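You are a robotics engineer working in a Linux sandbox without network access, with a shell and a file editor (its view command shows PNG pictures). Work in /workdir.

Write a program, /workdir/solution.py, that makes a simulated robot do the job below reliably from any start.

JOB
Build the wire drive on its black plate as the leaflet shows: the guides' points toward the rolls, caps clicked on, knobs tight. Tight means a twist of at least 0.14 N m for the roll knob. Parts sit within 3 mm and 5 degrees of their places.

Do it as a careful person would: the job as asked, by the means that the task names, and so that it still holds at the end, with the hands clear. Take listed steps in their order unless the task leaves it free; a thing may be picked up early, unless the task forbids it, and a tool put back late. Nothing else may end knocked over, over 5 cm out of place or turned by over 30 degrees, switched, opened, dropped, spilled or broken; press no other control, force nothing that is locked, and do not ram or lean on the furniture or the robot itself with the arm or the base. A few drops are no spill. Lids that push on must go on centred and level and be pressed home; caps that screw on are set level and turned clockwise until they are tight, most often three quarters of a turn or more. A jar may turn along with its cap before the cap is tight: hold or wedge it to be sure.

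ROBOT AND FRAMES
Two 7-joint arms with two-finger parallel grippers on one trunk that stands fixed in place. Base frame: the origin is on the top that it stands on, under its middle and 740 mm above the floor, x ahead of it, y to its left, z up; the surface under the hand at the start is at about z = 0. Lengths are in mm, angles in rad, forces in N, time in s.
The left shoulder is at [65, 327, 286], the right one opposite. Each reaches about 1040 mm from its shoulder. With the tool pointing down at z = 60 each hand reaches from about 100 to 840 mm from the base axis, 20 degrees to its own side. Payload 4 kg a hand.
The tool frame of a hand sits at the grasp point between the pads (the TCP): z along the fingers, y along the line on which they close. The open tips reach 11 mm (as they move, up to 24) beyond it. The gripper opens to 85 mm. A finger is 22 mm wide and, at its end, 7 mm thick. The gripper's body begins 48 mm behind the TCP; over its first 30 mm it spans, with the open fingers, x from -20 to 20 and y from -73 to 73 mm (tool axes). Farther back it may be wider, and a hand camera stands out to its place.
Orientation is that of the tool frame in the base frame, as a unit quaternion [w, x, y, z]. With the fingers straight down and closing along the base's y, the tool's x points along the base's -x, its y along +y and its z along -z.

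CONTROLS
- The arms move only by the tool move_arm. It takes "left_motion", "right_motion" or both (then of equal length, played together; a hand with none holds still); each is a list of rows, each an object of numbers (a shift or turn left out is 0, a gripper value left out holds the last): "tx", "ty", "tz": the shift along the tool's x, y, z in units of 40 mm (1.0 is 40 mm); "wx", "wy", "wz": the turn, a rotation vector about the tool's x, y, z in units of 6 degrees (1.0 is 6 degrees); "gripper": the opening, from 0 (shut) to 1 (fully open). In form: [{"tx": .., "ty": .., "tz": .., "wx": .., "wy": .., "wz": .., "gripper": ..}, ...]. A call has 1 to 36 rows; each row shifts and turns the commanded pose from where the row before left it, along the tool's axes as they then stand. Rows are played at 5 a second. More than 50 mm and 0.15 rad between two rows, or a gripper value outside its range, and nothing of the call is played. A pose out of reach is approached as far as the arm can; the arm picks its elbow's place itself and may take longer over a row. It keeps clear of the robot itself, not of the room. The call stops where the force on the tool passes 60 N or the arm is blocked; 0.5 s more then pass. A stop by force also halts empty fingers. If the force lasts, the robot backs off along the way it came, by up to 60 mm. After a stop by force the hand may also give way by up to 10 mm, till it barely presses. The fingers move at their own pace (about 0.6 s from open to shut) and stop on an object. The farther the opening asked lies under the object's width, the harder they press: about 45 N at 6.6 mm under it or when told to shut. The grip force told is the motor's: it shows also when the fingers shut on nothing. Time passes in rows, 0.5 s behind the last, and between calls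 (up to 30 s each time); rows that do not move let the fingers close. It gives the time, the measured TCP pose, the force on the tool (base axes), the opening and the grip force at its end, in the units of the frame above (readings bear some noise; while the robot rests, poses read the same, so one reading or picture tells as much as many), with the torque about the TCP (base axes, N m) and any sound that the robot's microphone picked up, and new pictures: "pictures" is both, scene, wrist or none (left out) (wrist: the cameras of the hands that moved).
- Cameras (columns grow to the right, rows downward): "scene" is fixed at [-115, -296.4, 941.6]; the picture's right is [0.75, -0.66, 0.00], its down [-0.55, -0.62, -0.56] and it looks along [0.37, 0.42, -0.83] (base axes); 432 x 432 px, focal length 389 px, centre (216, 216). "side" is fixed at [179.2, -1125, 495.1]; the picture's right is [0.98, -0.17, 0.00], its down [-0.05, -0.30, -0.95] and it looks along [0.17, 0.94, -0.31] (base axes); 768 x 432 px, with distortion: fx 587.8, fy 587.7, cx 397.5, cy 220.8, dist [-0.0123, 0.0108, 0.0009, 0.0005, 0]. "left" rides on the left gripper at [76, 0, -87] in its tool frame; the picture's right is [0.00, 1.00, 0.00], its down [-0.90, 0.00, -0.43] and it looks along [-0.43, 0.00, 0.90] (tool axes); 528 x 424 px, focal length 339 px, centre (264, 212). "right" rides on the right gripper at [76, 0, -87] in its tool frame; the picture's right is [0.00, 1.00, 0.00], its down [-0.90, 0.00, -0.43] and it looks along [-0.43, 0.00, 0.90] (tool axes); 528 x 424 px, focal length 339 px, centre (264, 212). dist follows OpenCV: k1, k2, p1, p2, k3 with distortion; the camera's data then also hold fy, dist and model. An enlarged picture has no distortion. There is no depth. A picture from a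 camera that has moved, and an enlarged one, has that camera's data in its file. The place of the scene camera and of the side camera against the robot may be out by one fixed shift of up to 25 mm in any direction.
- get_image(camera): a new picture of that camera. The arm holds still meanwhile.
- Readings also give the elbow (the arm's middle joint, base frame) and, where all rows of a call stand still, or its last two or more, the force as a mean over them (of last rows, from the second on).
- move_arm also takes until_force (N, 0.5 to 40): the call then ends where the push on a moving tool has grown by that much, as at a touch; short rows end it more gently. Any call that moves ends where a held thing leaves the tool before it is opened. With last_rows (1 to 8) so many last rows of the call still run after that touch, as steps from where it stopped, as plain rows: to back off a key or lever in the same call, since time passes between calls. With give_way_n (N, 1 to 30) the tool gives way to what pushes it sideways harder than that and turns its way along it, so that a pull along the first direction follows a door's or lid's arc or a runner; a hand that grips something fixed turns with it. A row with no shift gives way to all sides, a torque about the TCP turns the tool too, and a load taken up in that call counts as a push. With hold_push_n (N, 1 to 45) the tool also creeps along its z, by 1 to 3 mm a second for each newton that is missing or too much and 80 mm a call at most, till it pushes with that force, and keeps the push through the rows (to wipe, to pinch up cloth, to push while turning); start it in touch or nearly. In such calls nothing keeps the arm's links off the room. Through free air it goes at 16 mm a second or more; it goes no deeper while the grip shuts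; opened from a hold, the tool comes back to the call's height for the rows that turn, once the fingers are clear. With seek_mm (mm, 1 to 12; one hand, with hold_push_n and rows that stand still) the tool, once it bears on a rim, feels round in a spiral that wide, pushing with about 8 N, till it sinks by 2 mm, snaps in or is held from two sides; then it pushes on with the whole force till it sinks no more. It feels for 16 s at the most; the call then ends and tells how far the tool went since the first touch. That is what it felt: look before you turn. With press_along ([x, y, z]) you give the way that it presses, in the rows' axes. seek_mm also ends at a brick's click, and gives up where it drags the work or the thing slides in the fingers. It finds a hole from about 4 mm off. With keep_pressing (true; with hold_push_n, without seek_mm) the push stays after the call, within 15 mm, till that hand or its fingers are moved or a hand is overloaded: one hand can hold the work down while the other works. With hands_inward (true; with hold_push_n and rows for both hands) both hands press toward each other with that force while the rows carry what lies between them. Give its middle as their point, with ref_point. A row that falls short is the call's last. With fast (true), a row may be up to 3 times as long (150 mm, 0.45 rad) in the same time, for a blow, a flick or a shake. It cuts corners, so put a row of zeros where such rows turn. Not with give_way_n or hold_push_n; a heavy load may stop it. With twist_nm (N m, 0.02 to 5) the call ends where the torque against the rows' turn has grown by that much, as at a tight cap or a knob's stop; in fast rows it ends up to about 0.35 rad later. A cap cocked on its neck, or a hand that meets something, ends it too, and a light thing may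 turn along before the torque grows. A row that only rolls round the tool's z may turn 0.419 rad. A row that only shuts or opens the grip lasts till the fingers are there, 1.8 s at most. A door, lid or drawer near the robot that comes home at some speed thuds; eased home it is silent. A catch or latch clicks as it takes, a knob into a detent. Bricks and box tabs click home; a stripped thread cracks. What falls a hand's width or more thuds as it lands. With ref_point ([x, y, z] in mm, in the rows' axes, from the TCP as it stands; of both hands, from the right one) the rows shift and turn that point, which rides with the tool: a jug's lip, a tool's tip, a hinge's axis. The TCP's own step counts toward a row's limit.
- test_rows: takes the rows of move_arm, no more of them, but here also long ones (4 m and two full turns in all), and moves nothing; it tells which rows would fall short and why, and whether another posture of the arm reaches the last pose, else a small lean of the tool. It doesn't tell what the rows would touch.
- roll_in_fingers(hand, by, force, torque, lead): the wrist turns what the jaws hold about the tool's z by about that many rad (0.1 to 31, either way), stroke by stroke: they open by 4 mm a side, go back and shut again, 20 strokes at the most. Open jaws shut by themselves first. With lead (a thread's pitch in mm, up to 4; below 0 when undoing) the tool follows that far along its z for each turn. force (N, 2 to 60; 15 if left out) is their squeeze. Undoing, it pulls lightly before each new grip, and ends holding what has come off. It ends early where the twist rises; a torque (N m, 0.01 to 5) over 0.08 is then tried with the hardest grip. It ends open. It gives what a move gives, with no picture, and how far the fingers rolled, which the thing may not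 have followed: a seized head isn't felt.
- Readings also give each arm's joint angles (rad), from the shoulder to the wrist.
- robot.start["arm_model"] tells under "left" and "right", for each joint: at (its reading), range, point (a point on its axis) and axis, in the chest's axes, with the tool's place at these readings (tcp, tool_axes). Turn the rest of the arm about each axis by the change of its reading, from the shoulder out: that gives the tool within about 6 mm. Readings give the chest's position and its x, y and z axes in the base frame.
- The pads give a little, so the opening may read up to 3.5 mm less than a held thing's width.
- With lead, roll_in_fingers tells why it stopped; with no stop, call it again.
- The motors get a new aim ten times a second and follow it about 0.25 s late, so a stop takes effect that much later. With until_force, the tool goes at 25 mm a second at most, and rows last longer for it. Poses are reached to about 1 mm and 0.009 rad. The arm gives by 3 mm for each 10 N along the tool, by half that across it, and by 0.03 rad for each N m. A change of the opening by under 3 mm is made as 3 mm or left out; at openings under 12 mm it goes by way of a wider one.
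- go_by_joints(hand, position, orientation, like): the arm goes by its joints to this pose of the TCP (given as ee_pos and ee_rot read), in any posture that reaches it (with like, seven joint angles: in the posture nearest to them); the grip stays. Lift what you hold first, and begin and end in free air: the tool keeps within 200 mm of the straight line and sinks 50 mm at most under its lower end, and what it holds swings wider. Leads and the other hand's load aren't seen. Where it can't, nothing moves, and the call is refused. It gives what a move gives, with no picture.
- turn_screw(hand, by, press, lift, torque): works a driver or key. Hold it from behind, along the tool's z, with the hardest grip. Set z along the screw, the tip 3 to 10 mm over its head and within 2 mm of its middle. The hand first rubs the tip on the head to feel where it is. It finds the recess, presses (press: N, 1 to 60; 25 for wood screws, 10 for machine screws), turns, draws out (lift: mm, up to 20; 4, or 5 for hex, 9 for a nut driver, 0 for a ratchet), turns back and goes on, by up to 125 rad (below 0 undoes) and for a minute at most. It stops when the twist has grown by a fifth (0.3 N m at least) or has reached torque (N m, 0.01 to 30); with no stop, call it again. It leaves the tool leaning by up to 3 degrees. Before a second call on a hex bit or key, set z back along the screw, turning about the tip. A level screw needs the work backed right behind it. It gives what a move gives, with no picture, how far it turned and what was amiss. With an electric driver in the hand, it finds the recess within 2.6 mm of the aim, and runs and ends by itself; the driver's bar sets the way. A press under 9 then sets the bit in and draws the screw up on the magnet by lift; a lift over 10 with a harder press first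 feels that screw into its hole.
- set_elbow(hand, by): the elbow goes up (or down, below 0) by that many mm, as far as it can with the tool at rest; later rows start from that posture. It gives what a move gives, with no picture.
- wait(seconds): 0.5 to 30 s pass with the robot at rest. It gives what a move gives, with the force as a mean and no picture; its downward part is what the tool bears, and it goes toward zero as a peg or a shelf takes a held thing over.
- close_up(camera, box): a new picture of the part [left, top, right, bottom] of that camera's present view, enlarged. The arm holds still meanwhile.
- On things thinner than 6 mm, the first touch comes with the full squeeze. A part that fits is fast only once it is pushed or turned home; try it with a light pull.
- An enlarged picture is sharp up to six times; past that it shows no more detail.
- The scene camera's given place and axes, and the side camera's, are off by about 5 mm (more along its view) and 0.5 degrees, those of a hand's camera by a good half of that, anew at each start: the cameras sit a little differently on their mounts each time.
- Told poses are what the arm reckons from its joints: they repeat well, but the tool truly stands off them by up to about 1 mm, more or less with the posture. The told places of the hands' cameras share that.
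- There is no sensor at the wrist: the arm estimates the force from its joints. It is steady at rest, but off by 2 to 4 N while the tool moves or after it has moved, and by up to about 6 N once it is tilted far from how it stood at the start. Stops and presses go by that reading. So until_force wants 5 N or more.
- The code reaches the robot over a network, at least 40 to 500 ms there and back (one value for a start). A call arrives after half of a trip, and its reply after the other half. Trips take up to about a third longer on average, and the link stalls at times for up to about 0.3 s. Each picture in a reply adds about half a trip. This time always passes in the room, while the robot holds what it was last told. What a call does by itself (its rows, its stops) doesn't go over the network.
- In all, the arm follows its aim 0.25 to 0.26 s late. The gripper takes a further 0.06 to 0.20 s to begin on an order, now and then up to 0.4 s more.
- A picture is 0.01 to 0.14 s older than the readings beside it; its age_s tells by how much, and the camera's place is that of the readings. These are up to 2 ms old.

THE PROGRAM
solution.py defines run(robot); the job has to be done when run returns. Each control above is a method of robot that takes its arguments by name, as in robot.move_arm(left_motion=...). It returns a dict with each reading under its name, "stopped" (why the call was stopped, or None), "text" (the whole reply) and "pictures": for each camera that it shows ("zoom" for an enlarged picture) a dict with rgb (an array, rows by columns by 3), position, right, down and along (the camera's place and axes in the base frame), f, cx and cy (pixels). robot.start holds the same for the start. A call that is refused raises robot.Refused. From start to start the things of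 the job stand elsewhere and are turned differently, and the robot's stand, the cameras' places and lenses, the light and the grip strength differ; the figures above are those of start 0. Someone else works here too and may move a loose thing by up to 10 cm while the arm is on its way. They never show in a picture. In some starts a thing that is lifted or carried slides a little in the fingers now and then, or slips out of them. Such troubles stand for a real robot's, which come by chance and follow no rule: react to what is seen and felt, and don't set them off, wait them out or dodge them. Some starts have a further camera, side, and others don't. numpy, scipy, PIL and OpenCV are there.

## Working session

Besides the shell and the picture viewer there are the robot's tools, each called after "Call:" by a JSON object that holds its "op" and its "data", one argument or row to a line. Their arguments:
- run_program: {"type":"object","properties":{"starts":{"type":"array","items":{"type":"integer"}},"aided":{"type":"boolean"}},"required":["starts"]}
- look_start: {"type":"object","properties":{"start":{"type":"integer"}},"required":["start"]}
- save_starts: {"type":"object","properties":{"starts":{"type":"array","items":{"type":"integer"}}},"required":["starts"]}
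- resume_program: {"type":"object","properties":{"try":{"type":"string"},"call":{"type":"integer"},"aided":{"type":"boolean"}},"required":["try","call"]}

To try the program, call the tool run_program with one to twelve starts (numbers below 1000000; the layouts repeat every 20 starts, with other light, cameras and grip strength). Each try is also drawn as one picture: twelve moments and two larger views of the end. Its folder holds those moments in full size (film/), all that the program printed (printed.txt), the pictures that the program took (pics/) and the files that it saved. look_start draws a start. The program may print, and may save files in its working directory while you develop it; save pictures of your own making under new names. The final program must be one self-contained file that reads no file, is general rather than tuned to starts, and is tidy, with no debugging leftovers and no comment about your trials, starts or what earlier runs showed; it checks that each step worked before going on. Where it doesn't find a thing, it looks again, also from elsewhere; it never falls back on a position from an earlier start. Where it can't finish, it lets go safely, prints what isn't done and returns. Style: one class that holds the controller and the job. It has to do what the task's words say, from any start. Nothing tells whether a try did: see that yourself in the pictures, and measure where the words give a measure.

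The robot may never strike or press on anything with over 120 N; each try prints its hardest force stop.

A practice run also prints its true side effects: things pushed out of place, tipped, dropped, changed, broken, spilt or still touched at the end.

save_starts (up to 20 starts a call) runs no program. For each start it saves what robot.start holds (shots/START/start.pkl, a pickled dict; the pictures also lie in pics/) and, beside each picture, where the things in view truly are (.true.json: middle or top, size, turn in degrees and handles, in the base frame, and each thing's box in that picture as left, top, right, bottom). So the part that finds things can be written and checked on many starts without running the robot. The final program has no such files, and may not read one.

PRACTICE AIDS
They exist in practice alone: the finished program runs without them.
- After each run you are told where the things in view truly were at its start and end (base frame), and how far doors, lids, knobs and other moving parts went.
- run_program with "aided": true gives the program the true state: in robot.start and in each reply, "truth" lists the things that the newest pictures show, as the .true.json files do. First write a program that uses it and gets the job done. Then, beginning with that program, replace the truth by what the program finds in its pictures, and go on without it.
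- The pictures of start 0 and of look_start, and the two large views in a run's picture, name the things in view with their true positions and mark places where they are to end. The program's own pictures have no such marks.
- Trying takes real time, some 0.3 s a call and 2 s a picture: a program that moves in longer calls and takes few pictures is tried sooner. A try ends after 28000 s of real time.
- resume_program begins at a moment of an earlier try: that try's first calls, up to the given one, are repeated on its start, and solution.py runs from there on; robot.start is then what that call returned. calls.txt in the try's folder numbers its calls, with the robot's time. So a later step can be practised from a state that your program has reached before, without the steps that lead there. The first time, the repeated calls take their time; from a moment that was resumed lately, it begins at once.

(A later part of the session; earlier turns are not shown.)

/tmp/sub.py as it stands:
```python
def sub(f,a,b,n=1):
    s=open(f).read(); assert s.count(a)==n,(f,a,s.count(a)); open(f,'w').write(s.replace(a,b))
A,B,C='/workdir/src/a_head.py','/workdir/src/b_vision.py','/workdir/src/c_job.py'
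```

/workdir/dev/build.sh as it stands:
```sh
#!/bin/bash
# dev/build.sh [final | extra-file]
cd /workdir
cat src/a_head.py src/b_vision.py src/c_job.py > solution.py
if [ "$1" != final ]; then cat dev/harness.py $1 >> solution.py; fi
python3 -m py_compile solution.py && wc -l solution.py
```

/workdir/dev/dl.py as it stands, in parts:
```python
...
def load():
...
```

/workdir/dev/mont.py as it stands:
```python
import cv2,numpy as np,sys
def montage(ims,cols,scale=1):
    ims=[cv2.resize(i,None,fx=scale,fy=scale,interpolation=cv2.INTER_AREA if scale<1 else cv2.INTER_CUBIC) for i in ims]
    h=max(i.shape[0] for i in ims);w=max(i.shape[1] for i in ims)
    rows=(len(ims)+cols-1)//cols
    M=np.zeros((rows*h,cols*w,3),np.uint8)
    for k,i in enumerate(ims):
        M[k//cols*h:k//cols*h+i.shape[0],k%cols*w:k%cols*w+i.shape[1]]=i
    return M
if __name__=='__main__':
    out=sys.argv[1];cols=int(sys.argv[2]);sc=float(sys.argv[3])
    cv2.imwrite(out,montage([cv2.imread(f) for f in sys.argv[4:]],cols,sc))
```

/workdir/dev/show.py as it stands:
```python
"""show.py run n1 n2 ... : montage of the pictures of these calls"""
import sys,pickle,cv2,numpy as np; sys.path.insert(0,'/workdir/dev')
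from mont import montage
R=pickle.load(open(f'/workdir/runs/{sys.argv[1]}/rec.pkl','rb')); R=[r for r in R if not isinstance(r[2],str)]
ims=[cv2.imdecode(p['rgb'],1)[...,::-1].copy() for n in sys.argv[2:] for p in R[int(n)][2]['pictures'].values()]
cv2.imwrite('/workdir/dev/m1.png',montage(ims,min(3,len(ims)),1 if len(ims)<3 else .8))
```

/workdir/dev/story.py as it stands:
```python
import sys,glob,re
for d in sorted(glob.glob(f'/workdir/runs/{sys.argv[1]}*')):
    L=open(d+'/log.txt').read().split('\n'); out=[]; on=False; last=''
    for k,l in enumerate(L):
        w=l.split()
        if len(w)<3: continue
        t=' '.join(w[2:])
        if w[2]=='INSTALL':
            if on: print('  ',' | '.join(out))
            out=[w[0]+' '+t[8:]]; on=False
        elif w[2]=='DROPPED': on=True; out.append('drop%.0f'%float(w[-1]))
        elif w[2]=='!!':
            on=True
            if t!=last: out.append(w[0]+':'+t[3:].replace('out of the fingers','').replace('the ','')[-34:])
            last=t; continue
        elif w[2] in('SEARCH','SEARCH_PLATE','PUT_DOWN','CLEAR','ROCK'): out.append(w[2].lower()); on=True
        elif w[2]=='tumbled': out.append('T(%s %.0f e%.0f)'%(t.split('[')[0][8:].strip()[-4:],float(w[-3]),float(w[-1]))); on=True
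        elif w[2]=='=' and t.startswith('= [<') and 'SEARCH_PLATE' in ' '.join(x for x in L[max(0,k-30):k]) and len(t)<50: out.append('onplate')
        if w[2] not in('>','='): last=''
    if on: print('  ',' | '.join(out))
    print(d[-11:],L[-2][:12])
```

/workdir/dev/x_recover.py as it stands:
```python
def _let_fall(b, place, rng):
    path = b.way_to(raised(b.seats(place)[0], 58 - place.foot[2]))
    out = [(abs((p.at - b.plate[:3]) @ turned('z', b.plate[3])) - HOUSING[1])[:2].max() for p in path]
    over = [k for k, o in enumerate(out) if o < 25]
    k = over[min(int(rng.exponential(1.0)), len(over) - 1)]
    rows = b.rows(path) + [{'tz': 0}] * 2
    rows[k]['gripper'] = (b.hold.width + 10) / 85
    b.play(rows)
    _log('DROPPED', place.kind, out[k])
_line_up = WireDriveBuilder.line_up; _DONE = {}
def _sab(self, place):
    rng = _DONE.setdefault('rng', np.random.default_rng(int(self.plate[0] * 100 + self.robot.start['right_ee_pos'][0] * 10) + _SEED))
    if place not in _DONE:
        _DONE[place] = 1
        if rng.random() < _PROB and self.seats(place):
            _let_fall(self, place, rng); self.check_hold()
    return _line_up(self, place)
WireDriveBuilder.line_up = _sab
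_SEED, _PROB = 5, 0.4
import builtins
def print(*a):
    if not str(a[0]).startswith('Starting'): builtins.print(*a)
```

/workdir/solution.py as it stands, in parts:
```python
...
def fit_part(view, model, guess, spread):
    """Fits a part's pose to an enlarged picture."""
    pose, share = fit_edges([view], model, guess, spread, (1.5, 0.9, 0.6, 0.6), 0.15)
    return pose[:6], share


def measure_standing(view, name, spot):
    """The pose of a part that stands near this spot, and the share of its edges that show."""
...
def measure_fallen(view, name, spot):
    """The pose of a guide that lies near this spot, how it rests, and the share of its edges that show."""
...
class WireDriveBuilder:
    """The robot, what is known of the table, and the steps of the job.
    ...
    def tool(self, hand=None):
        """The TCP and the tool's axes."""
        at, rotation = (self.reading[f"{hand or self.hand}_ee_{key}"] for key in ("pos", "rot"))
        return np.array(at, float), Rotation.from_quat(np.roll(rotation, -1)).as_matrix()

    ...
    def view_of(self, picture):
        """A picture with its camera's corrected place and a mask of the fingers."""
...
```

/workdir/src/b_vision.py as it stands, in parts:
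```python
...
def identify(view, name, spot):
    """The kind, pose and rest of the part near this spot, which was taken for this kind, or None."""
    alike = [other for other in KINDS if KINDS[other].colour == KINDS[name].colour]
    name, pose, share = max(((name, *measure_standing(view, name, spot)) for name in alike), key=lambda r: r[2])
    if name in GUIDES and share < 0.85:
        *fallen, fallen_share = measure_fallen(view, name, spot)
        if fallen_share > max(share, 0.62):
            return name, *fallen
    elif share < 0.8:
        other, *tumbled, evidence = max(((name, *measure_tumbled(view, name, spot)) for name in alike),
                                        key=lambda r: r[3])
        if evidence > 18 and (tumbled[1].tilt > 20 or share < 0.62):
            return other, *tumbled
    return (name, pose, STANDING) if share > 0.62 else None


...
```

```bash
cd /workdir && python3 - <<'E'
exec(open('/tmp/sub.py').read())
sub(B,"        if evidence > 18 and (tumbled[1].tilt > 20 or share < 0.62):","        if evidence > (18 if other.endswith(\"gear\") else 28) and (tumbled[1].tilt > 20 or share < 0.62):")
sub('/workdir/dev/x_recover.py',"_SEED, _PROB = 5, 0.4","_SEED, _PROB = 6, 0.3")
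E
dev/build.sh dev/x_recover.py; awk 'length>120{print FILENAME": "FNR}' src/*.py
```

```text
1670 solution.py
```

Call:
{"op": "run_program", "data": {
  "starts": [0,2,4,6,8,10],
  "aided": true
}}

```text
start 0: the program ran to its end; ended at 2010 s after 550 calls; force stops 0; side effects: none; picture: runs/032_start0/film.png
truly, at the start (base frame, mm): drive gear middle [203.0, 44.0, 12.0], turned 70.0 degrees; roll gear middle [382.0, 409.0, 12.0], turned -43.0 degrees; grooved feed roll middle [422.0, -119.0, 7.0], turned 32.0 degrees; roll gear middle [280.0, 545.0, 12.0], turned 132.0 degrees; grooved feed roll middle [114.0, -76.0, 7.0], turned -138.0 degrees; roll gear middle [153.0, 138.0, 12.0], turned 49.0 degrees; plain feed roll middle [552.0, -204.0, 7.0], turned 137.0 degrees; roll gear middle [456.0, 219.0, 12.0], turned 84.0 degrees; plain feed roll middle [139.0, -216.0, 7.0], turned 78.0 degrees; inlet wire guide middle [276.0, 319.0, 21.0], turned 89.0 degrees; middle wire guide middle [555.0, 386.0, 21.0], turned 71.0 degrees; outlet wire guide middle [229.0, 142.0, 21.0], turned -172.0 degrees; roll knob middle [290.0, -129.0, 14.0], turned -48.0 degrees; roll knob middle [410.0, -314.0, 14.0], turned 60.0 degrees; axle cap middle [353.0, -86.0, 8.0], turned -173.0 degrees; axle cap middle [189.0, -41.0, 8.0], turned -24.0 degrees
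truly, at the end (base frame, mm): drive gear middle [342.0, 90.0, 62.0], turned 90.0 degrees; roll gear middle [414.0, 125.0, 62.0], turned 2.0 degrees; grooved feed roll middle [422.0, -119.0, 7.0], turned 32.0 degrees; roll gear middle [460.0, 172.0, 12.0], turned 40.0 degrees; grooved feed roll middle [114.0, -76.0, 7.0], turned -138.0 degrees; roll gear middle [374.0, 125.0, 62.0], turned 94.0 degrees; plain feed roll middle [552.0, -204.0, 7.0], turned 137.0 degrees; roll gear middle [373.0, 55.0, 62.0], turned 144.0 degrees; plain feed roll middle [139.0, -216.0, 7.0], turned 78.0 degrees; inlet wire guide middle [276.0, 319.0, 21.0], turned 89.0 degrees; middle wire guide middle [555.0, 386.0, 21.0], turned 71.0 degrees; outlet wire guide middle [229.0, 142.0, 21.0], turned -172.0 degrees; roll knob middle [290.0, -129.0, 14.0], turned -48.0 degrees; roll knob middle [410.0, -314.0, 14.0], turned 60.0 degrees; axle cap middle [353.0, -86.0, 8.0], turned -173.0 degrees; axle cap middle [189.0, -41.0, 8.0], turned -24.0 degrees
Not fitted: back right gear, left plain roll, right plain roll, left grooved roll, right grooved roll, inlet guide, middle guide, outlet guide, left cap, right cap, drive gear's cap, left knob, right knob
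calls 550 t 2009.4 cpu 869 troubles []

start 2: the program ran to its end; ended at 1234 s after 514 calls; force stops 0; side effects: none; picture: runs/032_start2/film.png
truly, at the start (base frame, mm): drive gear middle [502.0, 17.0, 12.0], turned -125.0 degrees; roll gear middle [166.0, -52.0, 12.0], turned 129.0 degrees; grooved feed roll middle [284.0, -251.0, 7.0], turned -17.0 degrees; roll gear middle [360.0, 258.0, 12.0], turned 102.0 degrees; grooved feed roll middle [204.0, -322.0, 7.0], turned 21.0 degrees; roll gear middle [330.0, 162.0, 12.0], turned -95.0 degrees; plain feed roll middle [514.0, -134.0, 7.0], turned -179.0 degrees; roll gear middle [510.0, 110.0, 12.0], turned 133.0 degrees; plain feed roll middle [515.0, -389.0, 7.0], turned -53.0 degrees; inlet wire guide middle [562.0, 312.0, 21.0], turned -78.0 degrees; middle wire guide middle [430.0, 93.0, 21.0], turned -171.0 degrees; outlet wire guide middle [282.0, -13.0, 21.0], turned -154.0 degrees; roll knob middle [253.0, -74.0, 14.0], turned -142.0 degrees; roll knob middle [268.0, -318.0, 14.0], turned 89.0 degrees; axle cap middle [220.0, -174.0, 8.0], turned -23.0 degrees; axle cap middle [249.0, -388.0, 8.0], turned 108.0 degrees
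truly, at the end (base frame, mm): drive gear middle [342.0, -110.0, 62.0], turned -90.0 degrees; roll gear middle [415.0, -74.0, 62.0], turned 130.0 degrees; grooved feed roll middle [373.0, -75.0, 67.0], turned -33.0 degrees; roll gear middle [373.0, -145.0, 62.0], turned 103.0 degrees; grooved feed roll middle [373.0, -145.0, 67.0], turned 125.0 degrees; roll gear middle [414.0, -144.0, 62.0], turned 172.0 degrees; plain feed roll middle [414.0, -144.0, 67.0], turned -178.0 degrees; roll gear middle [373.0, -75.0, 62.0], turned 133.0 degrees; plain feed roll middle [415.0, -74.0, 67.0], turned -80.0 degrees; inlet wire guide middle [394.0, -37.0, 71.0], turned -90.0 degrees; middle wire guide middle [394.0, -110.0, 71.0], turned 90.0 degrees; outlet wire guide middle [394.0, -182.0, 71.0], turned 90.0 degrees; roll knob middle [374.0, -75.0, 88.0], turned -140.0 degrees; roll knob middle [374.0, -145.0, 88.0], turned 56.0 degrees; axle cap middle [342.0, -110.0, 82.0], turned -6.0 degrees; axle cap middle [415.0, -145.0, 82.0], turned 128.0 degrees
calls 514 t 1234.3 cpu 57 troubles []

start 4: the program ran to its end; ended at 1013 s after 447 calls; force stops 0; side effects: none; picture: runs/032_start4/film.png
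truly, at the start (base frame, mm): drive gear middle [310.0, 277.0, 12.0], turned -169.0 degrees; roll gear middle [257.0, -164.0, 12.0], turned 165.0 degrees; grooved feed roll middle [207.0, -246.0, 7.0], turned -31.0 degrees; roll gear middle [266.0, 109.0, 12.0], turned -73.0 degrees; grooved feed roll middle [409.0, -163.0, 7.0], turned -16.0 degrees; roll gear middle [249.0, 42.0, 12.0], turned 160.0 degrees; plain feed roll middle [514.0, -339.0, 7.0], turned -150.0 degrees; roll gear middle [154.0, 302.0, 12.0], turned 78.0 degrees; plain feed roll middle [392.0, -308.0, 7.0], turned -176.0 degrees; inlet wire guide middle [327.0, 142.0, 21.0], turned 60.0 degrees; middle wire guide middle [392.0, 130.0, 21.0], turned 32.0 degrees; outlet wire guide middle [466.0, 33.0, 21.0], turned 96.0 degrees; roll knob middle [276.0, -241.0, 14.0], turned -45.0 degrees; roll knob middle [494.0, -66.0, 14.0], turned -138.0 degrees; axle cap middle [258.0, -344.0, 8.0], turned -97.0 degrees; axle cap middle [449.0, -249.0, 8.0], turned -158.0 degrees
truly, at the end (base frame, mm): drive gear middle [342.0, -9.0, 62.0], turned 180.0 degrees; roll gear middle [415.0, 26.0, 62.0], turned -166.0 degrees; grooved feed roll middle [374.0, -45.0, 67.0], turned 2.0 degrees; roll gear middle [374.0, -45.0, 62.0], turned -100.0 degrees; grooved feed roll middle [374.0, 25.0, 67.0], turned 43.0 degrees; roll gear middle [374.0, 25.0, 62.0], turned -124.0 degrees; plain feed roll middle [414.0, -46.0, 67.0], turned -147.0 degrees; roll gear middle [414.0, -45.0, 62.0], turned 93.0 degrees; plain feed roll middle [414.0, 25.0, 67.0], turned -162.0 degrees; inlet wire guide middle [394.0, 63.0, 71.0], turned -90.0 degrees; middle wire guide middle [394.0, -10.0, 71.0], turned -90.0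 degrees; outlet wire guide middle [466.0, 33.0, 21.0], turned 96.0 degrees; roll knob middle [276.0, -241.0, 14.0], turned -45.0 degrees; roll knob middle [494.0, -66.0, 14.0], turned -138.0 degrees; axle cap middle [258.0, -344.0, 8.0], turned -97.0 degrees; axle cap middle [449.0, -249.0, 8.0], turned -158.0 degrees
No outlet guide is to be seen within reach.
Not fitted: outlet guide, left cap, right cap, drive gear's cap, left knob, right knob
calls 447 t 1012.5 cpu 91 troubles []

start 6: the program ran to its end; ended at 2082 s after 830 calls; force stops 0; side effects: none; picture: runs/032_start6/film.png
truly, at the start (base frame, mm): drive gear middle [287.0, 296.0, 12.0], turned 134.0 degrees; roll gear middle [142.0, 373.0, 12.0], turned 104.0 degrees; grooved feed roll middle [294.0, -361.0, 7.0], turned -108.0 degrees; roll gear middle [110.0, 58.0, 12.0], turned 19.0 degrees; grooved feed roll middle [182.0, -135.0, 7.0], turned -106.0 degrees; roll gear middle [259.0, 402.0, 12.0], turned 52.0 degrees; plain feed roll middle [136.0, -39.0, 7.0], turned 94.0 degrees; roll gear middle [410.0, 197.0, 12.0], turned -98.0 degrees; plain feed roll middle [223.0, 34.0, 7.0], turned 82.0 degrees; inlet wire guide middle [487.0, 337.0, 21.0], turned 79.0 degrees; middle wire guide middle [319.0, 187.0, 21.0], turned -52.0 degrees; outlet wire guide middle [516.0, 425.0, 21.0], turned -48.0 degrees; roll knob middle [436.0, 137.0, 14.0], turned 50.0 degrees; roll knob middle [363.0, -160.0, 14.0], turned 110.0 degrees; axle cap middle [224.0, -254.0, 8.0], turned -100.0 degrees; axle cap middle [374.0, -239.0, 8.0], turned -97.0 degrees
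truly, at the end (base frame, mm): drive gear middle [292.0, 40.0, 62.0], turned 86.0 degrees; roll gear middle [365.0, 75.0, 62.0], turned 113.0 degrees; grooved feed roll middle [323.0, 5.0, 67.0], turned 49.0 degrees; roll gear middle [365.0, 5.0, 62.0], turned 76.0 degrees; grooved feed roll middle [324.0, 75.0, 67.0], turned 88.0 degrees; roll gear middle [324.0, 5.0, 62.0], turned 88.0 degrees; plain feed roll middle [365.0, 5.0, 66.0], turned -168.0 degrees; roll gear middle [324.0, 75.0, 62.0], turned -98.0 degrees; plain feed roll middle [364.0, 74.0, 67.0], turned -80.0 degrees; inlet wire guide middle [344.0, 113.0, 71.0], turned -90.0 degrees; middle wire guide middle [344.0, 40.0, 71.0], turned -90.0 degrees; outlet wire guide middle [344.0, -33.0, 71.0], turned 90.0 degrees; roll knob middle [323.0, 75.0, 88.0], turned 49.0 degrees; roll knob middle [323.0, 5.0, 88.0], turned 109.0 degrees; axle cap middle [292.0, 40.0, 82.0], turned -68.0 degrees; axle cap middle [364.0, 5.0, 82.0], turned -102.0 degrees
calls 829 t 2081.6 cpu 346 troubles []

start 8: the program ran to its end; ended at 979 s after 437 calls; force stops 0; side effects: none; picture: runs/032_start8/film.png
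truly, at the start (base frame, mm): drive gear middle [552.0, 403.0, 12.0], turned 139.0 degrees; roll gear middle [450.0, 232.0, 12.0], turned -105.0 degrees; grooved feed roll middle [261.0, -25.0, 7.0], turned 98.0 degrees; roll gear middle [224.0, 128.0, 12.0], turned -45.0 degrees; grooved feed roll middle [473.0, -294.0, 7.0], turned -89.0 degrees; roll gear middle [322.0, 483.0, 12.0], turned 19.0 degrees; plain feed roll middle [481.0, -182.0, 7.0], turned 75.0 degrees; roll gear middle [624.0, 519.0, 12.0], turned 58.0 degrees; plain feed roll middle [185.0, -87.0, 7.0], turned 81.0 degrees; inlet wire guide middle [325.0, 311.0, 21.0], turned -22.0 degrees; middle wire guide middle [306.0, 252.0, 21.0], turned -100.0 degrees; outlet wire guide middle [160.0, 391.0, 21.0], turned -48.0 degrees; roll knob middle [485.0, 140.0, 14.0], turned -131.0 degrees; roll knob middle [426.0, -357.0, 14.0], turned 151.0 degrees; axle cap middle [346.0, -348.0, 8.0], turned -8.0 degrees; axle cap middle [513.0, 41.0, 8.0], turned 34.0 degrees
truly, at the end (base frame, mm): drive gear middle [342.0, 90.0, 62.0], turned -180.0 degrees; roll gear middle [415.0, 125.0, 62.0], turned 137.0 degrees; grooved feed roll middle [373.0, 124.0, 67.0], turned 113.0 degrees; roll gear middle [374.0, 55.0, 62.0], turned -44.0 degrees; grooved feed roll middle [521.0, 16.0, 7.0], turned -107.0 degrees; roll gear middle [373.0, 125.0, 62.0], turned -25.0 degrees; plain feed roll middle [414.0, 55.0, 67.0], turned 134.0 degrees; roll gear middle [415.0, 55.0, 62.0], turned 58.0 degrees; plain feed roll middle [415.0, 125.0, 67.0], turned 85.0 degrees; inlet wire guide middle [325.0, 311.0, 21.0], turned -22.0 degrees; middle wire guide middle [306.0, 252.0, 21.0], turned -100.0 degrees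; outlet wire guide middle [160.0, 391.0, 21.0], turned -48.0 degrees; roll knob middle [485.0, 140.0, 14.0], turned -131.0 degrees; roll knob middle [426.0, -357.0, 14.0], turned 151.0 degrees; axle cap middle [346.0, -348.0, 8.0], turned -8.0 degrees; axle cap middle [516.0, 49.0, 8.0], turned 40.0 degrees
No grooved roll is to be seen within reach.
Not fitted: right grooved roll, inlet guide, middle guide, outlet guide, left cap, right cap, drive gear's cap, left knob, right knob
calls 437 t 978.8 cpu 98 troubles []

start 10: the program ran to its end; ended at 3221 s after 1116 calls; force stops 0; side effects: none; picture: runs/032_start10/film.png
truly, at the start (base frame, mm): drive gear middle [343.0, 213.0, 12.0], turned -113.0 degrees; roll gear middle [171.0, 84.0, 12.0], turned -29.0 degrees; grooved feed roll middle [145.0, 7.0, 7.0], turned -77.0 degrees; roll gear middle [421.0, 283.0, 12.0], turned 176.0 degrees; grooved feed roll middle [233.0, -432.0, 7.0], turned 98.0 degrees; roll gear middle [422.0, 82.0, 12.0], turned -84.0 degrees; plain feed roll middle [153.0, -117.0, 7.0], turned -102.0 degrees; roll gear middle [265.0, 149.0, 12.0], turned -48.0 degrees; plain feed roll middle [52.0, -110.0, 7.0], turned -159.0 degrees; inlet wire guide middle [288.0, 285.0, 21.0], turned 141.0 degrees; middle wire guide middle [233.0, 367.0, 21.0], turned -31.0 degrees; outlet wire guide middle [161.0, 170.0, 21.0], turned -172.0 degrees; roll knob middle [408.0, -459.0, 14.0], turned 65.0 degrees; roll knob middle [204.0, 8.0, 14.0], turned 87.0 degrees; axle cap middle [251.0, -178.0, 8.0], turned 68.0 degrees; axle cap middle [164.0, -189.0, 8.0], turned -5.0 degrees
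truly, at the end (base frame, mm): drive gear middle [292.0, -10.0, 62.0], turned -180.0 degrees; roll gear middle [324.0, 25.0, 62.0], turned 30.0 degrees; grooved feed roll middle [324.0, 26.0, 67.0], turned -48.0 degrees; roll gear middle [323.0, -45.0, 62.0], turned -126.0 degrees; grooved feed roll middle [323.0, -45.0, 67.0], turned 138.0 degrees; roll gear middle [365.0, -45.0, 62.0], turned 108.0 degrees; plain feed roll middle [365.0, -45.0, 67.0], turned 51.0 degrees; roll gear middle [365.0, 25.0, 62.0], turned 4.0 degrees; plain feed roll middle [365.0, 25.0, 67.0], turned 171.0 degrees; inlet wire guide middle [344.0, 63.0, 71.0], turned -90.0 degrees; middle wire guide middle [347.0, -10.0, 72.0], turned -90.0 degrees; outlet wire guide middle [344.0, -83.0, 71.0], turned 90.0 degrees; roll knob middle [328.0, -9.0, 77.0], turned -155.0 degrees; roll knob middle [323.0, 25.0, 88.0], turned 105.0 degrees; axle cap middle [292.0, -10.0, 82.0], turned 69.0 degrees; axle cap middle [365.0, -45.0, 82.0], turned 70.0 degrees
Not fitted: right knob
calls 1116 t 3221.2 cpu 1105 troubles []
```

```bash
cd /workdir; python3 dev/story.py 032 | sed 's/ | T(knob [0-9]* e-*[0-9]*)//g; s/isn.t where it was seen/NOTHERE/g' | cut -c1-700
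```

```text
   130 back right gear | drop0 | 139:roll gear slipped  | T(gear 88 e3) | 145:roll gear NOTHERE | T(gear 73 e8) | 154:roll gear NOTHERE | 161:as taken for a roll gear is a knob | T(gear 45 e11) | 167:roll gear NOTHERE | 173:as taken for a roll gear is a knob | search | search_plate | onplate | T(gear 150 e10) | 255:roll gear NOTHERE | T(gear 87 e2) | 265:roll gear NOTHERE | search | T(gear 119 e22) | 280:t hand has no room round roll gear | T(gear 90 e10) | 290:roll gear NOTHERE | search | search_plate | onplate | T(gear 180 e9) | 372:roll gear NOTHERE | T(gear 91 e4) | 382:roll gear NOTHERE | search | search_plate | onplate | T(gear 151 e7) | 463:roll gear NOTHERE | search | search_plate | 
/032_start0  550 2009.4 
   51 drive gear | drop23 | 61:drive gear slipped 
   86 front left gear | drop-7 | 95:roll gear slipped  | T(gear 180 e22) | put_down | T(gear 180 e29) | 130:fingers missed roll gear
   154 front right gear | drop25 | 163:roll gear slipped 
   188 back left gear | drop7 | 197:roll gear slipped 
   221 back right gear | T(gear 180 e11) | 227:roll gear NOTHERE | T(gear 135 e17) | 233:roll gear NOTHERE | search_plate | onplate | 251:as taken for a roll gear is a knob | T(gear 180 e21) | put_down | 266:and can't get there with roll gear | put_down | T(gear 105 e-0) | 282:roll gear NOTHERE | T(gear 180 e18) | 288:roll gear NOTHERE | T(gear 180 e16) | 295:roll gear NOTHERE | T(gear 180 e15) | 301:roll gear NOTHERE | T(gear 180 e15) | 308:roll gear NOTHERE | T(gear 180 e18) | 314:roll gear NOTHERE | T(gear 180 e21) | put_down
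   355 left plain roll | drop12 | 365:plain roll slipped 
   425 right grooved roll | put_down | drop-6 | 449:grooved roll slipped 
   494 middle guide | put_down
   600 left knob | drop22 | 609:knob slipped 
   632 right knob | drop-66 | 644:knob slipped  | T(gear 120 e2) | 651:knob NOTHERE | T(gear 70 e3) | 660:knob NOTHERE | T(gear 74 e4) | 666:knob NOTHERE | T(gear 70 e4) | 672:knob NOTHERE | search | T(gear 90 e3) | 697:knob NOTHERE | search | T(gear 76 e7) | 738:knob NOTHERE | search | T(gear 89 e11) | 782:knob NOTHERE | search | T(gear 76 e11) | 840:knob NOTHERE | search | search_plate | onplate | T(gear 76 e3) | 921:knob NOTHERE | search | T(gear 76 e7) | 962:knob NOTHERE | search | T(gear 89 e12) | 1006:knob NOTHERE | search | T(gear 75 e8) | 1064:knob NOTHERE | search | T(gear 119 e4) | 1111:knob NOTHERE
032_start10 1116 3221.2 
   51 drive gear | drop2 | 61:drive gear slipped 
   100 front right gear | drop11 | 109:roll gear slipped 
   254 inlet guide | drop-26 | 265:inlet guide slipped 
   286 middle guide | drop-12 | 296:middle guide slipped  | search_plate
   370 right cap | drop15 | 383:cap slipped  | search_plate | onplate | put_down
   429 drive gear's cap | put_down
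   479 right knob | drop-7 | 488:knob slipped 
/032_start2  514 1234.3 
   131 back right gear | T(gear 0 e40) | put_down
   249 inlet guide | drop24 | 259:inlet guide slipped 
   300 outlet guide | 304:and has no room round outlet guide | search | search_plate | search_plate
/032_start4  447 1012.5 
   51 drive gear | drop25 | 62:drive gear slipped  | T(gear 180 e27) | put_down
   124 front right gear | drop21 | 136:roll gear slipped  | search_plate | put_down
   183 back left gear | put_down
   218 back right gear | 222:as taken for a roll gear is a knob | 228:as taken for a roll gear is a knob | T(gear 102 e14) | 235:roll gear NOTHERE | T(gear 91 e4) | 245:roll gear NOTHERE | T(gear 87 e3) | 252:roll gear NOTHERE | search | T(gear 107 e3) | 299:roll gear NOTHERE | search | T(gear 90 e7) | 327:roll gear NOTHERE | T(gear 28 e21) | 344:roll gear sits askew in fingers | put_down
   372 left plain roll | drop-42 | 382:plain roll slipped  | search_plate | T(roll 88 e15) | 399:plain roll NOTHERE | search_plate | rock | 443:lain roll doesn't sit as it should | clear | 451:plain roll slipped  | 457:plain roll slipped  | 463:fingers missed plain roll | search_plate | onplate
   496 right plain roll | T(roll 90 e4) | 503:plain roll NOTHERE
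   548 right grooved roll | put_down | drop7 | 574:grooved roll slipped 
   614 middle guide | 618:ddle guide NOTHERE | search_plate | search | put_down
   695 outlet guide | put_down
/032_start6  829 2081.6 
   91 front right gear | T(gear 180 e37) | 100:fingers missed roll gear | drop14 | 115:roll gear slipped 
   140 back left gear | T(gear 106 e22) | put_down
   200 left plain roll | rock
   221 right plain roll | 233:fingers missed plain roll
   254 left grooved roll | drop-15 | 263:grooved roll slipped  | search_plate | onplate
   297 right grooved roll | search | search_plate | onplate | search_plate | onplate
/032_start8  437  978.8 
```

```bash
cd /workdir && awk '$1>=300 && $1<=305' runs/032_start4/log.txt | cut -c1-200 | grep -v '> ' | head; grep -h -A12 "INSTALL outlet" runs/024_start64/log.txt | grep -v '> ' | cut -c1-160; grep "= \[\[" runs/032_start4/log.txt runs/024_start64/log.txt | cut -c1-170 | tail -8; echo; awk '$1>=254 && $1<=300' runs/032_start8/log.txt | cut -c1-170 | grep -v '> \|fit_edges\|TRAVEL' | head -30
```

```text
 300  631.1       fit_edges middle guide [394.31  -9.66  50.25 -90.02   0.     0.  ] d [-0.18 -0.04  0.25  0.25  0.    0.  ] share 1.00
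 300  631.1       = True
 300  631.1 INSTALL outlet guide
 300  631.1   PICK outlet guide G(23.2,<outlet guide [465.5  34.2]>,left,P(465.5,34.2,50.9,y180.0,l0.0),16,26)
 301  633.3     TRAVEL P(465.5,34.2,120.9,y180.0,l0.0)
 302  637.1     INSPECT <outlet guide [465.5  34.2]>
 304  637.1       fit_edges outlet guide [466.    31.87   0.03  96.2    0.     0.  ] d [0.05 0.23 0.03 0.2  0.   0.  ] share 0.79
 304  637.1       fit_edges outlet guide [455.49  20.79   0.02  96.4    0.     0.  ] d [-0.79  0.69  0.02  0.4   0.    0.  ] share 0.83
 304  637.1       fit_edges outlet guide [452.9   41.75   0.   277.09   0.     0.  ] d [ 0.34 -0.75  0.    1.09  0.    0.  ] share 0.78
 304  637.1       fit_edges outlet guide [465.5   30.71   0.03   8.01   0.     0.  ] d [-0.12 -0.59  0.03  2.01  0.    0.  ] share 0.58
 297  511.1 INSTALL outlet guide
 297  511.1   PICK outlet guide G(22.9,<outlet guide [463.4  34.7]>,left,P(463.4,34.7,50.9,y180.0,l0.0),16,26)
 298  513.3     TRAVEL P(463.4,34.7,120.9,y180.0,l0.0)
 299  516.9     INSPECT <outlet guide [463.4  34.7]>
 301  516.9       fit_edges outlet guide [466.28  31.19   0.01  96.09   0.     0.  ] d [ 0.4  -0.08  0.01  0.09  0.    0.  ] share 0.84
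 301  516.9       fit_edges outlet guide [467.51  31.36  -0.     6.12   0.     0.  ] d [-0.16 -0.51 -0.    0.12  0.    0.  ] share 0.69
 301  516.9       fit_edges outlet guide [471.04  32.94   0.02 283.4    0.     0.  ] d [-0.23 -0.13  0.02  1.4   0.    0.  ] share 0.73
 301  516.9       fit_edges outlet guide [465.25  30.46   0.     6.12   0.     0.  ] d [-0.03 -0.21  0.    0.12  0.    0.  ] share 0.60
 301  516.9       fit_edges outlet guide [464.22  33.1    0.02  84.91   0.     0.  ] d [0.14 0.03 0.02 0.91 0.   0.  ] share 0.60
runs/032_start4/log.txt:  39   70.0     = [[376.8   -9.03  50.   -90.07] [-2.9  -1.77  1.09] [-3.44 -0.66  7.4 ]]
runs/032_start4/log.txt:  51  100.1     = [[377.69  -9.53  50.   -90.28] [-1.49  2.65  5.27] [-1.54 -4.08  2.08]]
runs/032_start4/log.txt:  51  100.1   = [[377.69  -9.53  50.   -90.28] [536.    8.    0.  -87.5] [<drive gear [311.5 277. ]> <roll gear [267.2 110.9]> <inlet guide [328.2
runs/024_start64/log.txt:  39   64.7     = [[376.21 -10.23  50.   -90.08] [-0.75 -0.22 -0.31] [-0.32 -0.61  1.77]]
runs/024_start64/log.txt:  51   93.2     = [[376.16  -9.64  50.   -89.94] [ 0.78 -0.51  1.95] [0.18 4.   1.2 ]]
runs/024_start64/log.txt:  51   93.2   = [[376.16  -9.64  50.   -89.94] [534.   10.    0.  -89.4] [<drive gear [312.  276.6]> <roll gear [266.  110.8]> <inlet guide [328.

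 254  551.8       = True
 254  551.8 INSTALL left grooved roll
 254  551.8   PICK grooved roll G(29.2,<grooved roll [ 473.1 -293.5]>,right,P(473.1,-293.5,25.4,y-210.0,l0.0),40,50)
 255  556.0     INSPECT <grooved roll [ 473.1 -293.5]>
 257  556.0       = [True <grooved roll [ 472.9 -293.4]>]
 257  556.0     GRASP <grooved roll [ 472.9 -293.4]>
 261  565.5       = H(grooved roll,[-0.48 -0.   25.5 ],l0.0,t210.0,w39.7)
 261  565.5     = H(grooved roll,[-0.48 -0.   25.5 ],l0.0,t210.0,w39.7)
 261  565.5   FIT left grooved roll
 262  569.5     DROPPED grooved roll -14.87
 263  570.9     !! the grooved roll slipped out of the fingers
 263  570.9   RECOVER grooved roll
 264  572.2     LOOK_ROUND
 266  574.3     SEARCH_PLATE grooved roll
 277  595.3       = [<knob [451.1  61.5]>]
 277  595.3   PICK grooved roll G(28.7,<grooved roll [260.  -25.8]>,right,P(260.0,-25.8,25.4,y-195.0,l0.0),40,50)
 279  612.5     INSPECT <grooved roll [260.  -25.8]>
 281  612.5       = [True <grooved roll [260.8 -24.1]>]
 281  612.5     GRASP <grooved roll [260.8 -24.1]>
 285  621.8       = H(grooved roll,[-0.37 -0.   25.89],l0.2,t195.0,w39.9)
 285  621.8     = H(grooved roll,[-0.37 -0.   25.89],l0.2,t195.0,w39.9)
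 285  621.8   FIT left grooved roll
 285  621.8     LINE_UP left grooved roll
 287  624.2       MEASURE_HOLD view
 288  624.2         = H(grooved roll,[-0.32 -0.23 25.91],l0.1,t195.0,w39.9)
 288  624.2       LOCATE_PLATE view
 288  624.2         = [ 0.2   0.86  0.   -0.02]
 288  624.2       = P(374.0,125.2,85.9,y-179.8,l0.1)
 288  624.2     PUSH_HOME P(374.0,125.2,85.9,y-179.8,l0.1) left grooved roll
 292  635.2         TEXT [t: 635.2 the right tool went since the first touch: [-1.1, -1.3, -13.8] stopped in row 4 (right hand): it sank and bears again, or is held from 
```

```bash
cd /workdir && python3 dev/show.py 032_start4 303 304 && cp dev/m1.png /tmp/a.png && python3 dev/show.py 032_start8 266 270 && python3 -c "
import cv2,numpy as np
a,b=cv2.imread('/tmp/a.png'),cv2.imread('/workdir/dev/m1.png');cv2.imwrite('/workdir/dev/m1.png',np.vstack([a,b]))"; python3 - <<'E'
import glob,re
for f in sorted(glob.glob('/workdir/runs/0[23]*/log.txt')):
    L=open(f).read().split('\n')
    for k,l in enumerate(L):
        if 'INSPECT <' in l and 'guide' in l:
            sh=[];j=k+1
            while j<len(L) and ' = [' not in L[j] :
                if 'fit_edges' in L[j]: sh.append(float(L[j].split()[-1]))
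                j+=1
            if len(sh)>1 and j<len(L): print(f.split('/')[-2][:3],f.split('/')[-2][9:],l.split('<')[1][:3],sh[0],max(sh[1:]),'T' if ' T' in L[j].split('<')[-1] else '-' if 'True' in L[j] else 'x',end=' | ')
E
```

```text
020 0 inl 0.89 1.0 x | 020 0 mid 1.0 1.0 x | 020 0 out 0.97 1.0 x | 020 0 inl 0.62 1.0 x | 020 0 inl 0.63 1.0 x | 020 0 inl 1.0 1.0 x | 020 0 mid 0.09 0.35 x | 020 0 mid 0.07 0.35 x | 020 0 mid 0.09 0.37 x | 020 0 mid 0.09 0.36 x | 020 0 mid 0.09 0.36 x | 020 0 mid 0.09 0.35 x | 020 0 mid 0.1 0.34 x | 020 0 mid 0.09 0.37 x | 020 0 mid 0.09 0.35 x | 020 0 mid 0.09 1.0 x | 020 0 out 0.53 1.0 x | 020 0 out 1.0 0.98 x | 020 1 inl 1.0 1.0 x | 020 1 mid 1.0 1.0 x | 020 1 out 0.99 1.0 x | 020 1 inl 0.29 1.0 x | 020 1 inl 1.0 0.98 x | 020 1 out 0.61 1.0 x | 020 1 out 1.0 0.97 x | 020 2 inl 1.0 0.97 x | 020 2 mid 0.97 0.86 x | 020 2 inl 0.55 1.0 x | 020 2 inl 1.0 0.98 x | 020 2 out 0.67 1.0 x | 020 2 out 1.0 0.86 x | 020 3 inl 0.86 1.0 x | 020 3 mid 1.0 0.97 x | 020 3 out 0.97 0.61 x | 020 3 inl 0.28 0.61 x | 020 3 inl 0.29 0.67 T | 020 3 out 1.0 0.98 x | 021 0 inl 0.88 1.0 x | 021 0 mid 1.0 1.0 x | 021 0 out 0.96 1.0 x | 021 0 inl 0.46 1.0 x | 021 0 inl 0.91 0.96 x | 021 0 mid 0.33 1.0 x | 021 0 mid 1.0 0.9 x | 021 0 out 0.55 0.99 x | 021 0 out 0.76 0.99 x | 021 0 out 0.97 0.96 x | 021 1 inl 1.0 1.0 x | 021 1 mid 1.0 1.0 x | 021 1 out 0.89 1.0 x | 021 1 inl 0.58 1.0 x | 021 1 inl 0.4 1.0 x | 021 1 inl 1.0 0.98 x | 021 1 mid 0.33 1.0 x | 021 1 mid 0.68 1.0 x | 021 1 mid 1.0 0.97 x | 021 1 mid 0.97 0.86 x | 021 1 out 0.46 1.0 x | 021 1 out 1.0 1.0 x | 021 4 inl 0.97 0.99 x | 021 4 mid 0.96 0.99 x | 021 4 out 0.84 0.99 x | 021 4 inl 0.26 0.99 x | 021 4 inl 0.99 0.97 x | 021 4 mid 0.55 1.0 x | 021 4 mid 1.0 0.94 x | 021 4 out 0.33 1.0 x | 021 4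 out 1.0 1.0 x | 021 5 inl 0.96 1.0 x | 021 5 mid 0.99 1.0 x | 021 5 out 0.87 1.0 x | 021 5 inl 0.42 1.0 x | 021 5 inl 0.95 1.0 x | 021 5 mid 0.38 1.0 x | 021 5 mid 1.0 0.95 x | 021 5 out 0.53 1.0 x | 021 5 out 1.0 1.0 x | 021 6 inl 0.99 1.0 x | 021 6 mid 0.96 1.0 x | 021 6 out 0.68 1.0 x | 021 6 inl 0.57 1.0 x | 021 6 inl 1.0 0.95 x | 021 6 mid 0.6 0.9 x | 021 6 mid 0.62 0.9 x | 021 6 mid 0.34 0.34 x | 021 6 mid 0.53 1.0 x | 021 6 mid 0.42 1.0 x | 021 6 mid 1.0 0.95 x | 021 6 out 0.33 0.98 x | 021 6 out 0.92 0.98 x | 021 7 inl 0.99 1.0 x | 021 7 mid 0.97 1.0 x | 021 7 out 0.97 1.0 x | 021 7 inl 0.29 1.0 x | 021 7 inl 1.0 1.0 x | 021 7 mid 1.0 0.95 x | 021 7 out 0.91 1.0 x | 023 2 inl 1.0 0.94 x | 023 2 inl 0.84 0.92 x | 023 2 mid 0.91 0.98 x | 023 2 out 0.81 0.98 x | 023 7 inl 0.93 0.93 x | 023 7 inl 0.96 0.95 x | 023 7 mid 0.95 1.0 x | 023 7 mid 1.0 0.92 x | 023 7 out 0.89 1.0 x | 024 60 inl 0.97 0.98 x | 024 60 mid 1.0 0.99 x | 024 60 out 0.97 0.96 x | 024 61 inl 1.0 1.0 x | 024 61 inl 1.0 0.98 x | 024 61 mid 1.0 0.99 x | 024 61 out 0.89 0.96 x | 024 62 inl 1.0 0.85 x | 024 62 mid 0.87 0.93 x | 024 62 out 0.82 0.96 x | 024 63 inl 0.89 0.98 x | 024 63 mid 1.0 0.99 x | 024 63 out 0.99 1.0 x | 024 64 inl 0.96 1.0 x | 024 64 mid 1.0 0.99 x | 024 64 out 0.84 0.93 x | 024 65 inl 0.97 0.98 x | 024 65 mid 0.96 0.99 x | 024 65 out 0.99 0.97 x | 024 66 inl 0.99 0.98 x | 024 66 mid 1.0 0.92 x | 024 66 out 0.89 1.0 x | 024 67 inl 0.95 0.97 x | 024 67 mid 0.99 0.99 x | 024 67 mid 0.99 0.93 x | 024 67 out 0.9 0.94 x | 024 68 inl 1.0 0.96 x | 024 68 mid 0.97 0.94 x | 024 68 out 0.97 1.0 x | 024 68 out 0.92 1.0 x | 024 69 inl 0.99 0.87 x | 024 69 mid 0.96 0.93 x | 024 69 out 1.0 0.98 x | 024 69 out 0.88 0.98 x | 024 70 inl 0.96 0.98 x | 024 70 mid 0.93 1.0 x | 024 70 mid 1.0 0.94 x |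 024 70 out 0.8 1.0 x | 024 71 inl 0.89 0.97 x | 024 71 mid 0.96 0.94 x | 024 71 out 0.87 1.0 x | 025 72 inl 0.99 1.0 x | 025 72 mid 1.0 0.93 x | 025 72 out 0.79 1.0 x | 025 73 inl 0.88 0.89 x | 025 73 mid 0.99 0.93 x | 025 73 out 0.86 0.98 x | 025 74 inl 0.95 1.0 x | 025 74 mid 0.99 1.0 x | 025 74 mid 1.0 0.96 x | 025 74 out 1.0 0.98 x | 025 75 inl 0.99 1.0 x | 025 75 inl 1.0 0.88 x | 025 75 mid 0.93 0.98 x | 025 75 out 0.84 0.95 x | 025 76 inl 0.99 1.0 x | 025 76 inl 1.0 0.98 x | 025 76 mid 0.96 0.88 x | 025 76 out 0.91 0.94 x | 025 77 inl 0.96 0.79 x | 025 77 mid 0.96 0.9 x | 025 77 out 0.96 1.0 x | 025 77 out 0.86 0.99 x | 025 78 inl 0.96 1.0 x | 025 78 mid 1.0 0.99 x | 025 78 out 0.94 1.0 x | 025 78 out 0.94 0.96 x | 025 79 inl 1.0 1.0 x | 025 79 mid 0.88 0.97 x | 025 79 out 0.99 0.96 x | 025 80 inl 0.97 0.98 x | 025 80 mid 1.0 0.97 x | 025 80 out 0.94 0.98 x | 025 81 inl 1.0 1.0 x | 025 81 inl 1.0 1.0 x | 025 81 mid 1.0 0.93 x | 025 81 out 0.95 0.96 x | 025 82 inl 0.97 0.84 x | 025 82 mid 0.87 0.9 x | 025 82 out 0.8 0.91 x | 025 83 inl 0.87 0.98 x | 025 83 mid 1.0 1.0 x | 025 83 out 0.97 1.0 x | 026 1 inl 1.0 1.0 x | 026 1 inl 1.0 0.96 x | 026 1 mid 1.0 0.93 x | 026 1 out 0.89 0.97 x | 026 3 inl 0.89 0.98 x | 026 3 mid 1.0 0.99 x | 026 3 out 0.97 1.0 x | 026 5 inl 0.97 0.93 x | 026 5 mid 0.99 0.9 x | 026 5 out 0.97 0.91 x | 026 6 inl 0.84 0.94 x | 026 6 mid 0.9 0.9 x | 026 6 out 0.88 0.95 x | 026 8 inl 0.86 0.98 x | 026 8 mid 1.0 0.95 x | 026 8 out 0.97 1.0 x | 026 8 out 0.89 1.0 x | 030 14 inl 0.61 0.94 T | 030 14 inl 0.72 0.96 T | 030 14 inl 0.79 0.89 T | 030 14 out 0.79 0.67 - | 031 10 out 0.76 0.66 - | 031 11 out 0.76 0.99 T | 031 11 out 0.84 0.76 - | 031 12 inl 0.41 0.94 T | 031 12 mid 0.62 0.93 T | 031 12 mid 0.65 0.89 T | 031 13 out 0.82 0.7 - | 031 13 out 0.52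 0.95 T | 031 13 out 0.83 0.98 T | 031 14 inl 0.68 0.99 T | 031 14 out 0.79 0.64 - | 032 10 out 0.81 0.7 - | 032 4 out 0.79 0.87 T | 032 6 mid 0.28 0.49 x | 032 6 mid 0.53 0.97 T | 032 6 out 0.75 0.53 - | 032 6 out 0.79 0.67 - | 
```

View /workdir/dev/m1.png

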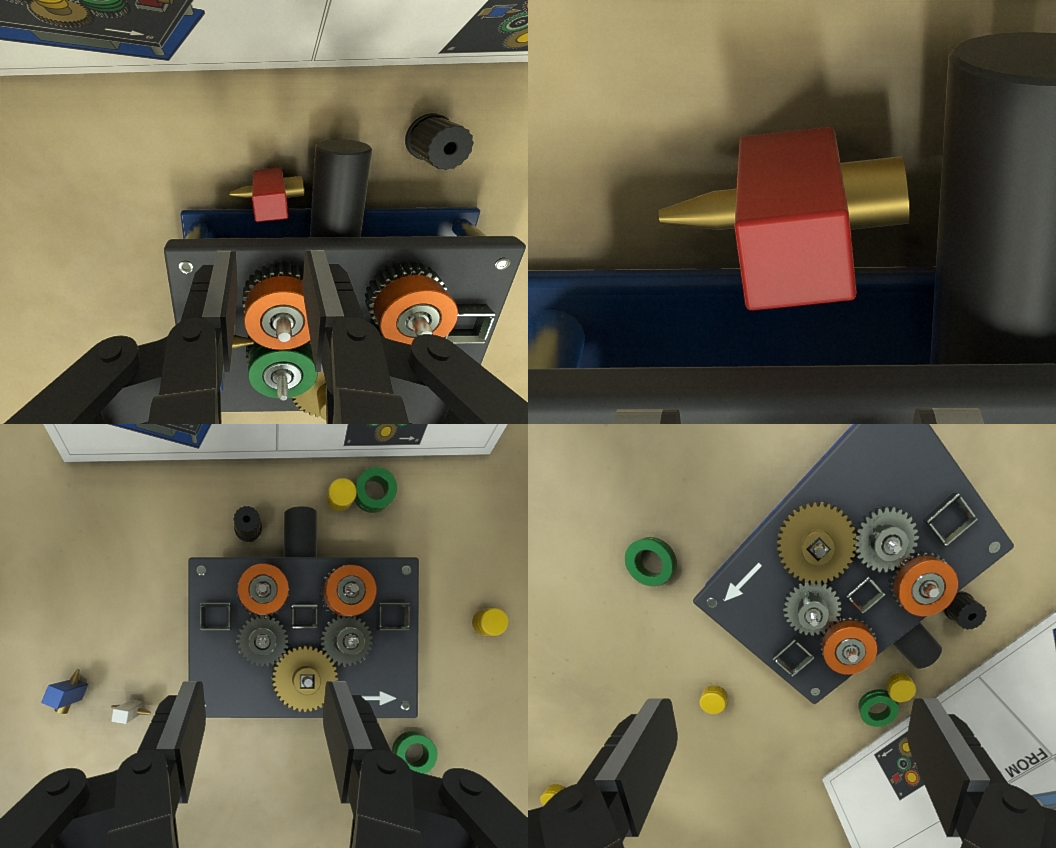

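```bash
cd /workdir && cat > dev/insp.py <<'E'
"""Dataset of all close inspections in the logs."""
import sys,glob,re,pickle,cv2,numpy as np
sys.path.insert(0,'/workdir')
import solution as S
from types import SimpleNamespace
num=lambda s:[float(x) for x in re.findall(r'-?\d+\.?\d*',s)]
def build(pattern):
    out=[]
    for d in sorted(glob.glob('/workdir/runs/'+pattern)):
        try: L=open(d+'/log.txt').read().split('\n'); R=[r for r in pickle.load(open(d+'/rec.pkl','rb')) if not isinstance(r[2],str)]
        except Exception: continue
        st=R[0][2]; b=S.WireDriveBuilder(SimpleNamespace(start=st)); cal=0
        for k,l in enumerate(L):
            w=l.split()
            if len(w)>2 and w[2]=='CALIBRATE':
                j=next(j for j in range(k,len(L)) if L[j].split()[2]=='='); v=num(L[j].split('=')[1])
                b.mount[['left','right'][cal]]=np.r_[v[4:7],np.array(v[7:10])/1000]; cal+=1; plate=np.array(v[:4])
            if len(w)>2 and w[2]=='INSPECT':
                n=int(w[0])
                if n+2>=len(R) or R[n+2][0]!='close_up': continue
                name=l.split('<')[1].split(' [')[0]; spot=num(l.split('<')[1].split(']')[0])[:2]
                j=next((j for j in range(k,len(L)) if L[j].split()[2:3]==['=']),None)
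                if j is None: continue
                b.hand=R[n+2][1]['camera']; b.reading=[r for r in R[:n+1] if b.hand+'_ee_pos' in r[2]][-1][2]
                views=[]
                for pic in (R[n+1][2]['pictures'][b.hand],R[n+2][2]['pictures']['zoom']):
                    v=b.view_of({**pic,'rgb':cv2.imdecode(pic['rgb'],1)}); v.rgb=pic['rgb']; v.fingers=np.packbits(v.fingers); views.append(v)
                after=' '.join(x for x in L[j:j+25] if '!!' in x or '= H(' in x)[:400]
                out.append(dict(run=d.split('/')[-1],n=n,name=name,spot=np.r_[spot,0.0],wide=views[0],close=views[1],said=L[j].split('=',1)[1],held=after.split()[2:3]==['='],plate=plate,z=b.tool()[0][2]))
    return out
def view(v):
    rgb=cv2.imdecode(v.rgb,1); return SimpleNamespace(**{**vars(v),'rgb':rgb,'fingers':np.unpackbits(v.fingers)[:rgb.shape[0]*rgb.shape[1]].reshape(rgb.shape[:2])>0})
if __name__=='__main__':
    D=build('02[0-6]*')+build('03*'); pickle.dump(D,open('/workdir/data/insp.pkl','wb')); print(len(D), sum('guide' in d['name'] for d in D))
E
dev/build.sh final; time python3 dev/insp.py; ls -la data/insp.pkl; df -h /workdir | tail -1
```

```text
1571 solution.py
1208 266
-rw-r--r-- 1 agent agent 760003174 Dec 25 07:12 data/insp.pkl
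/dev/vda        252G   17G   65G  21% /
real	0m22.640s
user	0m17.115s
sys	0m2.177s
```

```bash
cd /workdir && cat > /tmp/g1.py <<'E'
import sys,pickle,numpy as np
sys.path.insert(0,'/workdir/dev'); sys.path.insert(0,'/workdir')
import solution as S, insp
from functools import partial
from multiprocessing import Pool
import cv2; cv2.setNumThreads(1)
D=[d for d in pickle.load(open('/workdir/data/insp.pkl','rb')) if 'guide' in d['name']]
def one(i):
    d=D[i]; v=insp.view(d['close']); name=d['name']
    pose,share=S.measure_standing(v,name,d['spot'])
    p2,s2=S.fit_part(v,partial(S.whole_edges,name),pose,[2,2,.5,5])
    f=S.measure_fallen(v,name,d['spot'])
    return dict(i=i,run=d['run'],n=d['n'],name=name,said=d['said'],held=d['held'],pose=pose,share=share,s2=s2,fp=f[0],fr=f[1],fs=f[2])
with Pool(2) as p: R=p.map(one,range(len(D)))
pickle.dump(R,open('/tmp/g1.pkl','wb'))
E
time OMP_NUM_THREADS=1 python3 /tmp/g1.py; python3 - <<'E'
import pickle,numpy as np,sys
sys.path.insert(0,'/workdir'); import solution
R=pickle.load(open('/tmp/g1.pkl','rb'))
for r in sorted(R,key=lambda r:r['fs']-r['s2']):
    if r['fs']-r['s2']>-0.12 or r['s2']<0.75: print(r['run'][:3],r['run'][9:],r['n'],r['name'][:3],'%.2f %.2f %.2f'%(r['share'],r['s2'],r['fs']),'T' if ' T' in r['said'] else '-','H' if r['held'] else '',end=' | ')
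E
```

```text
Still running in the background as job /tmp/bash_jobs.1000/4b1b40becc93 (pid 11070).
```

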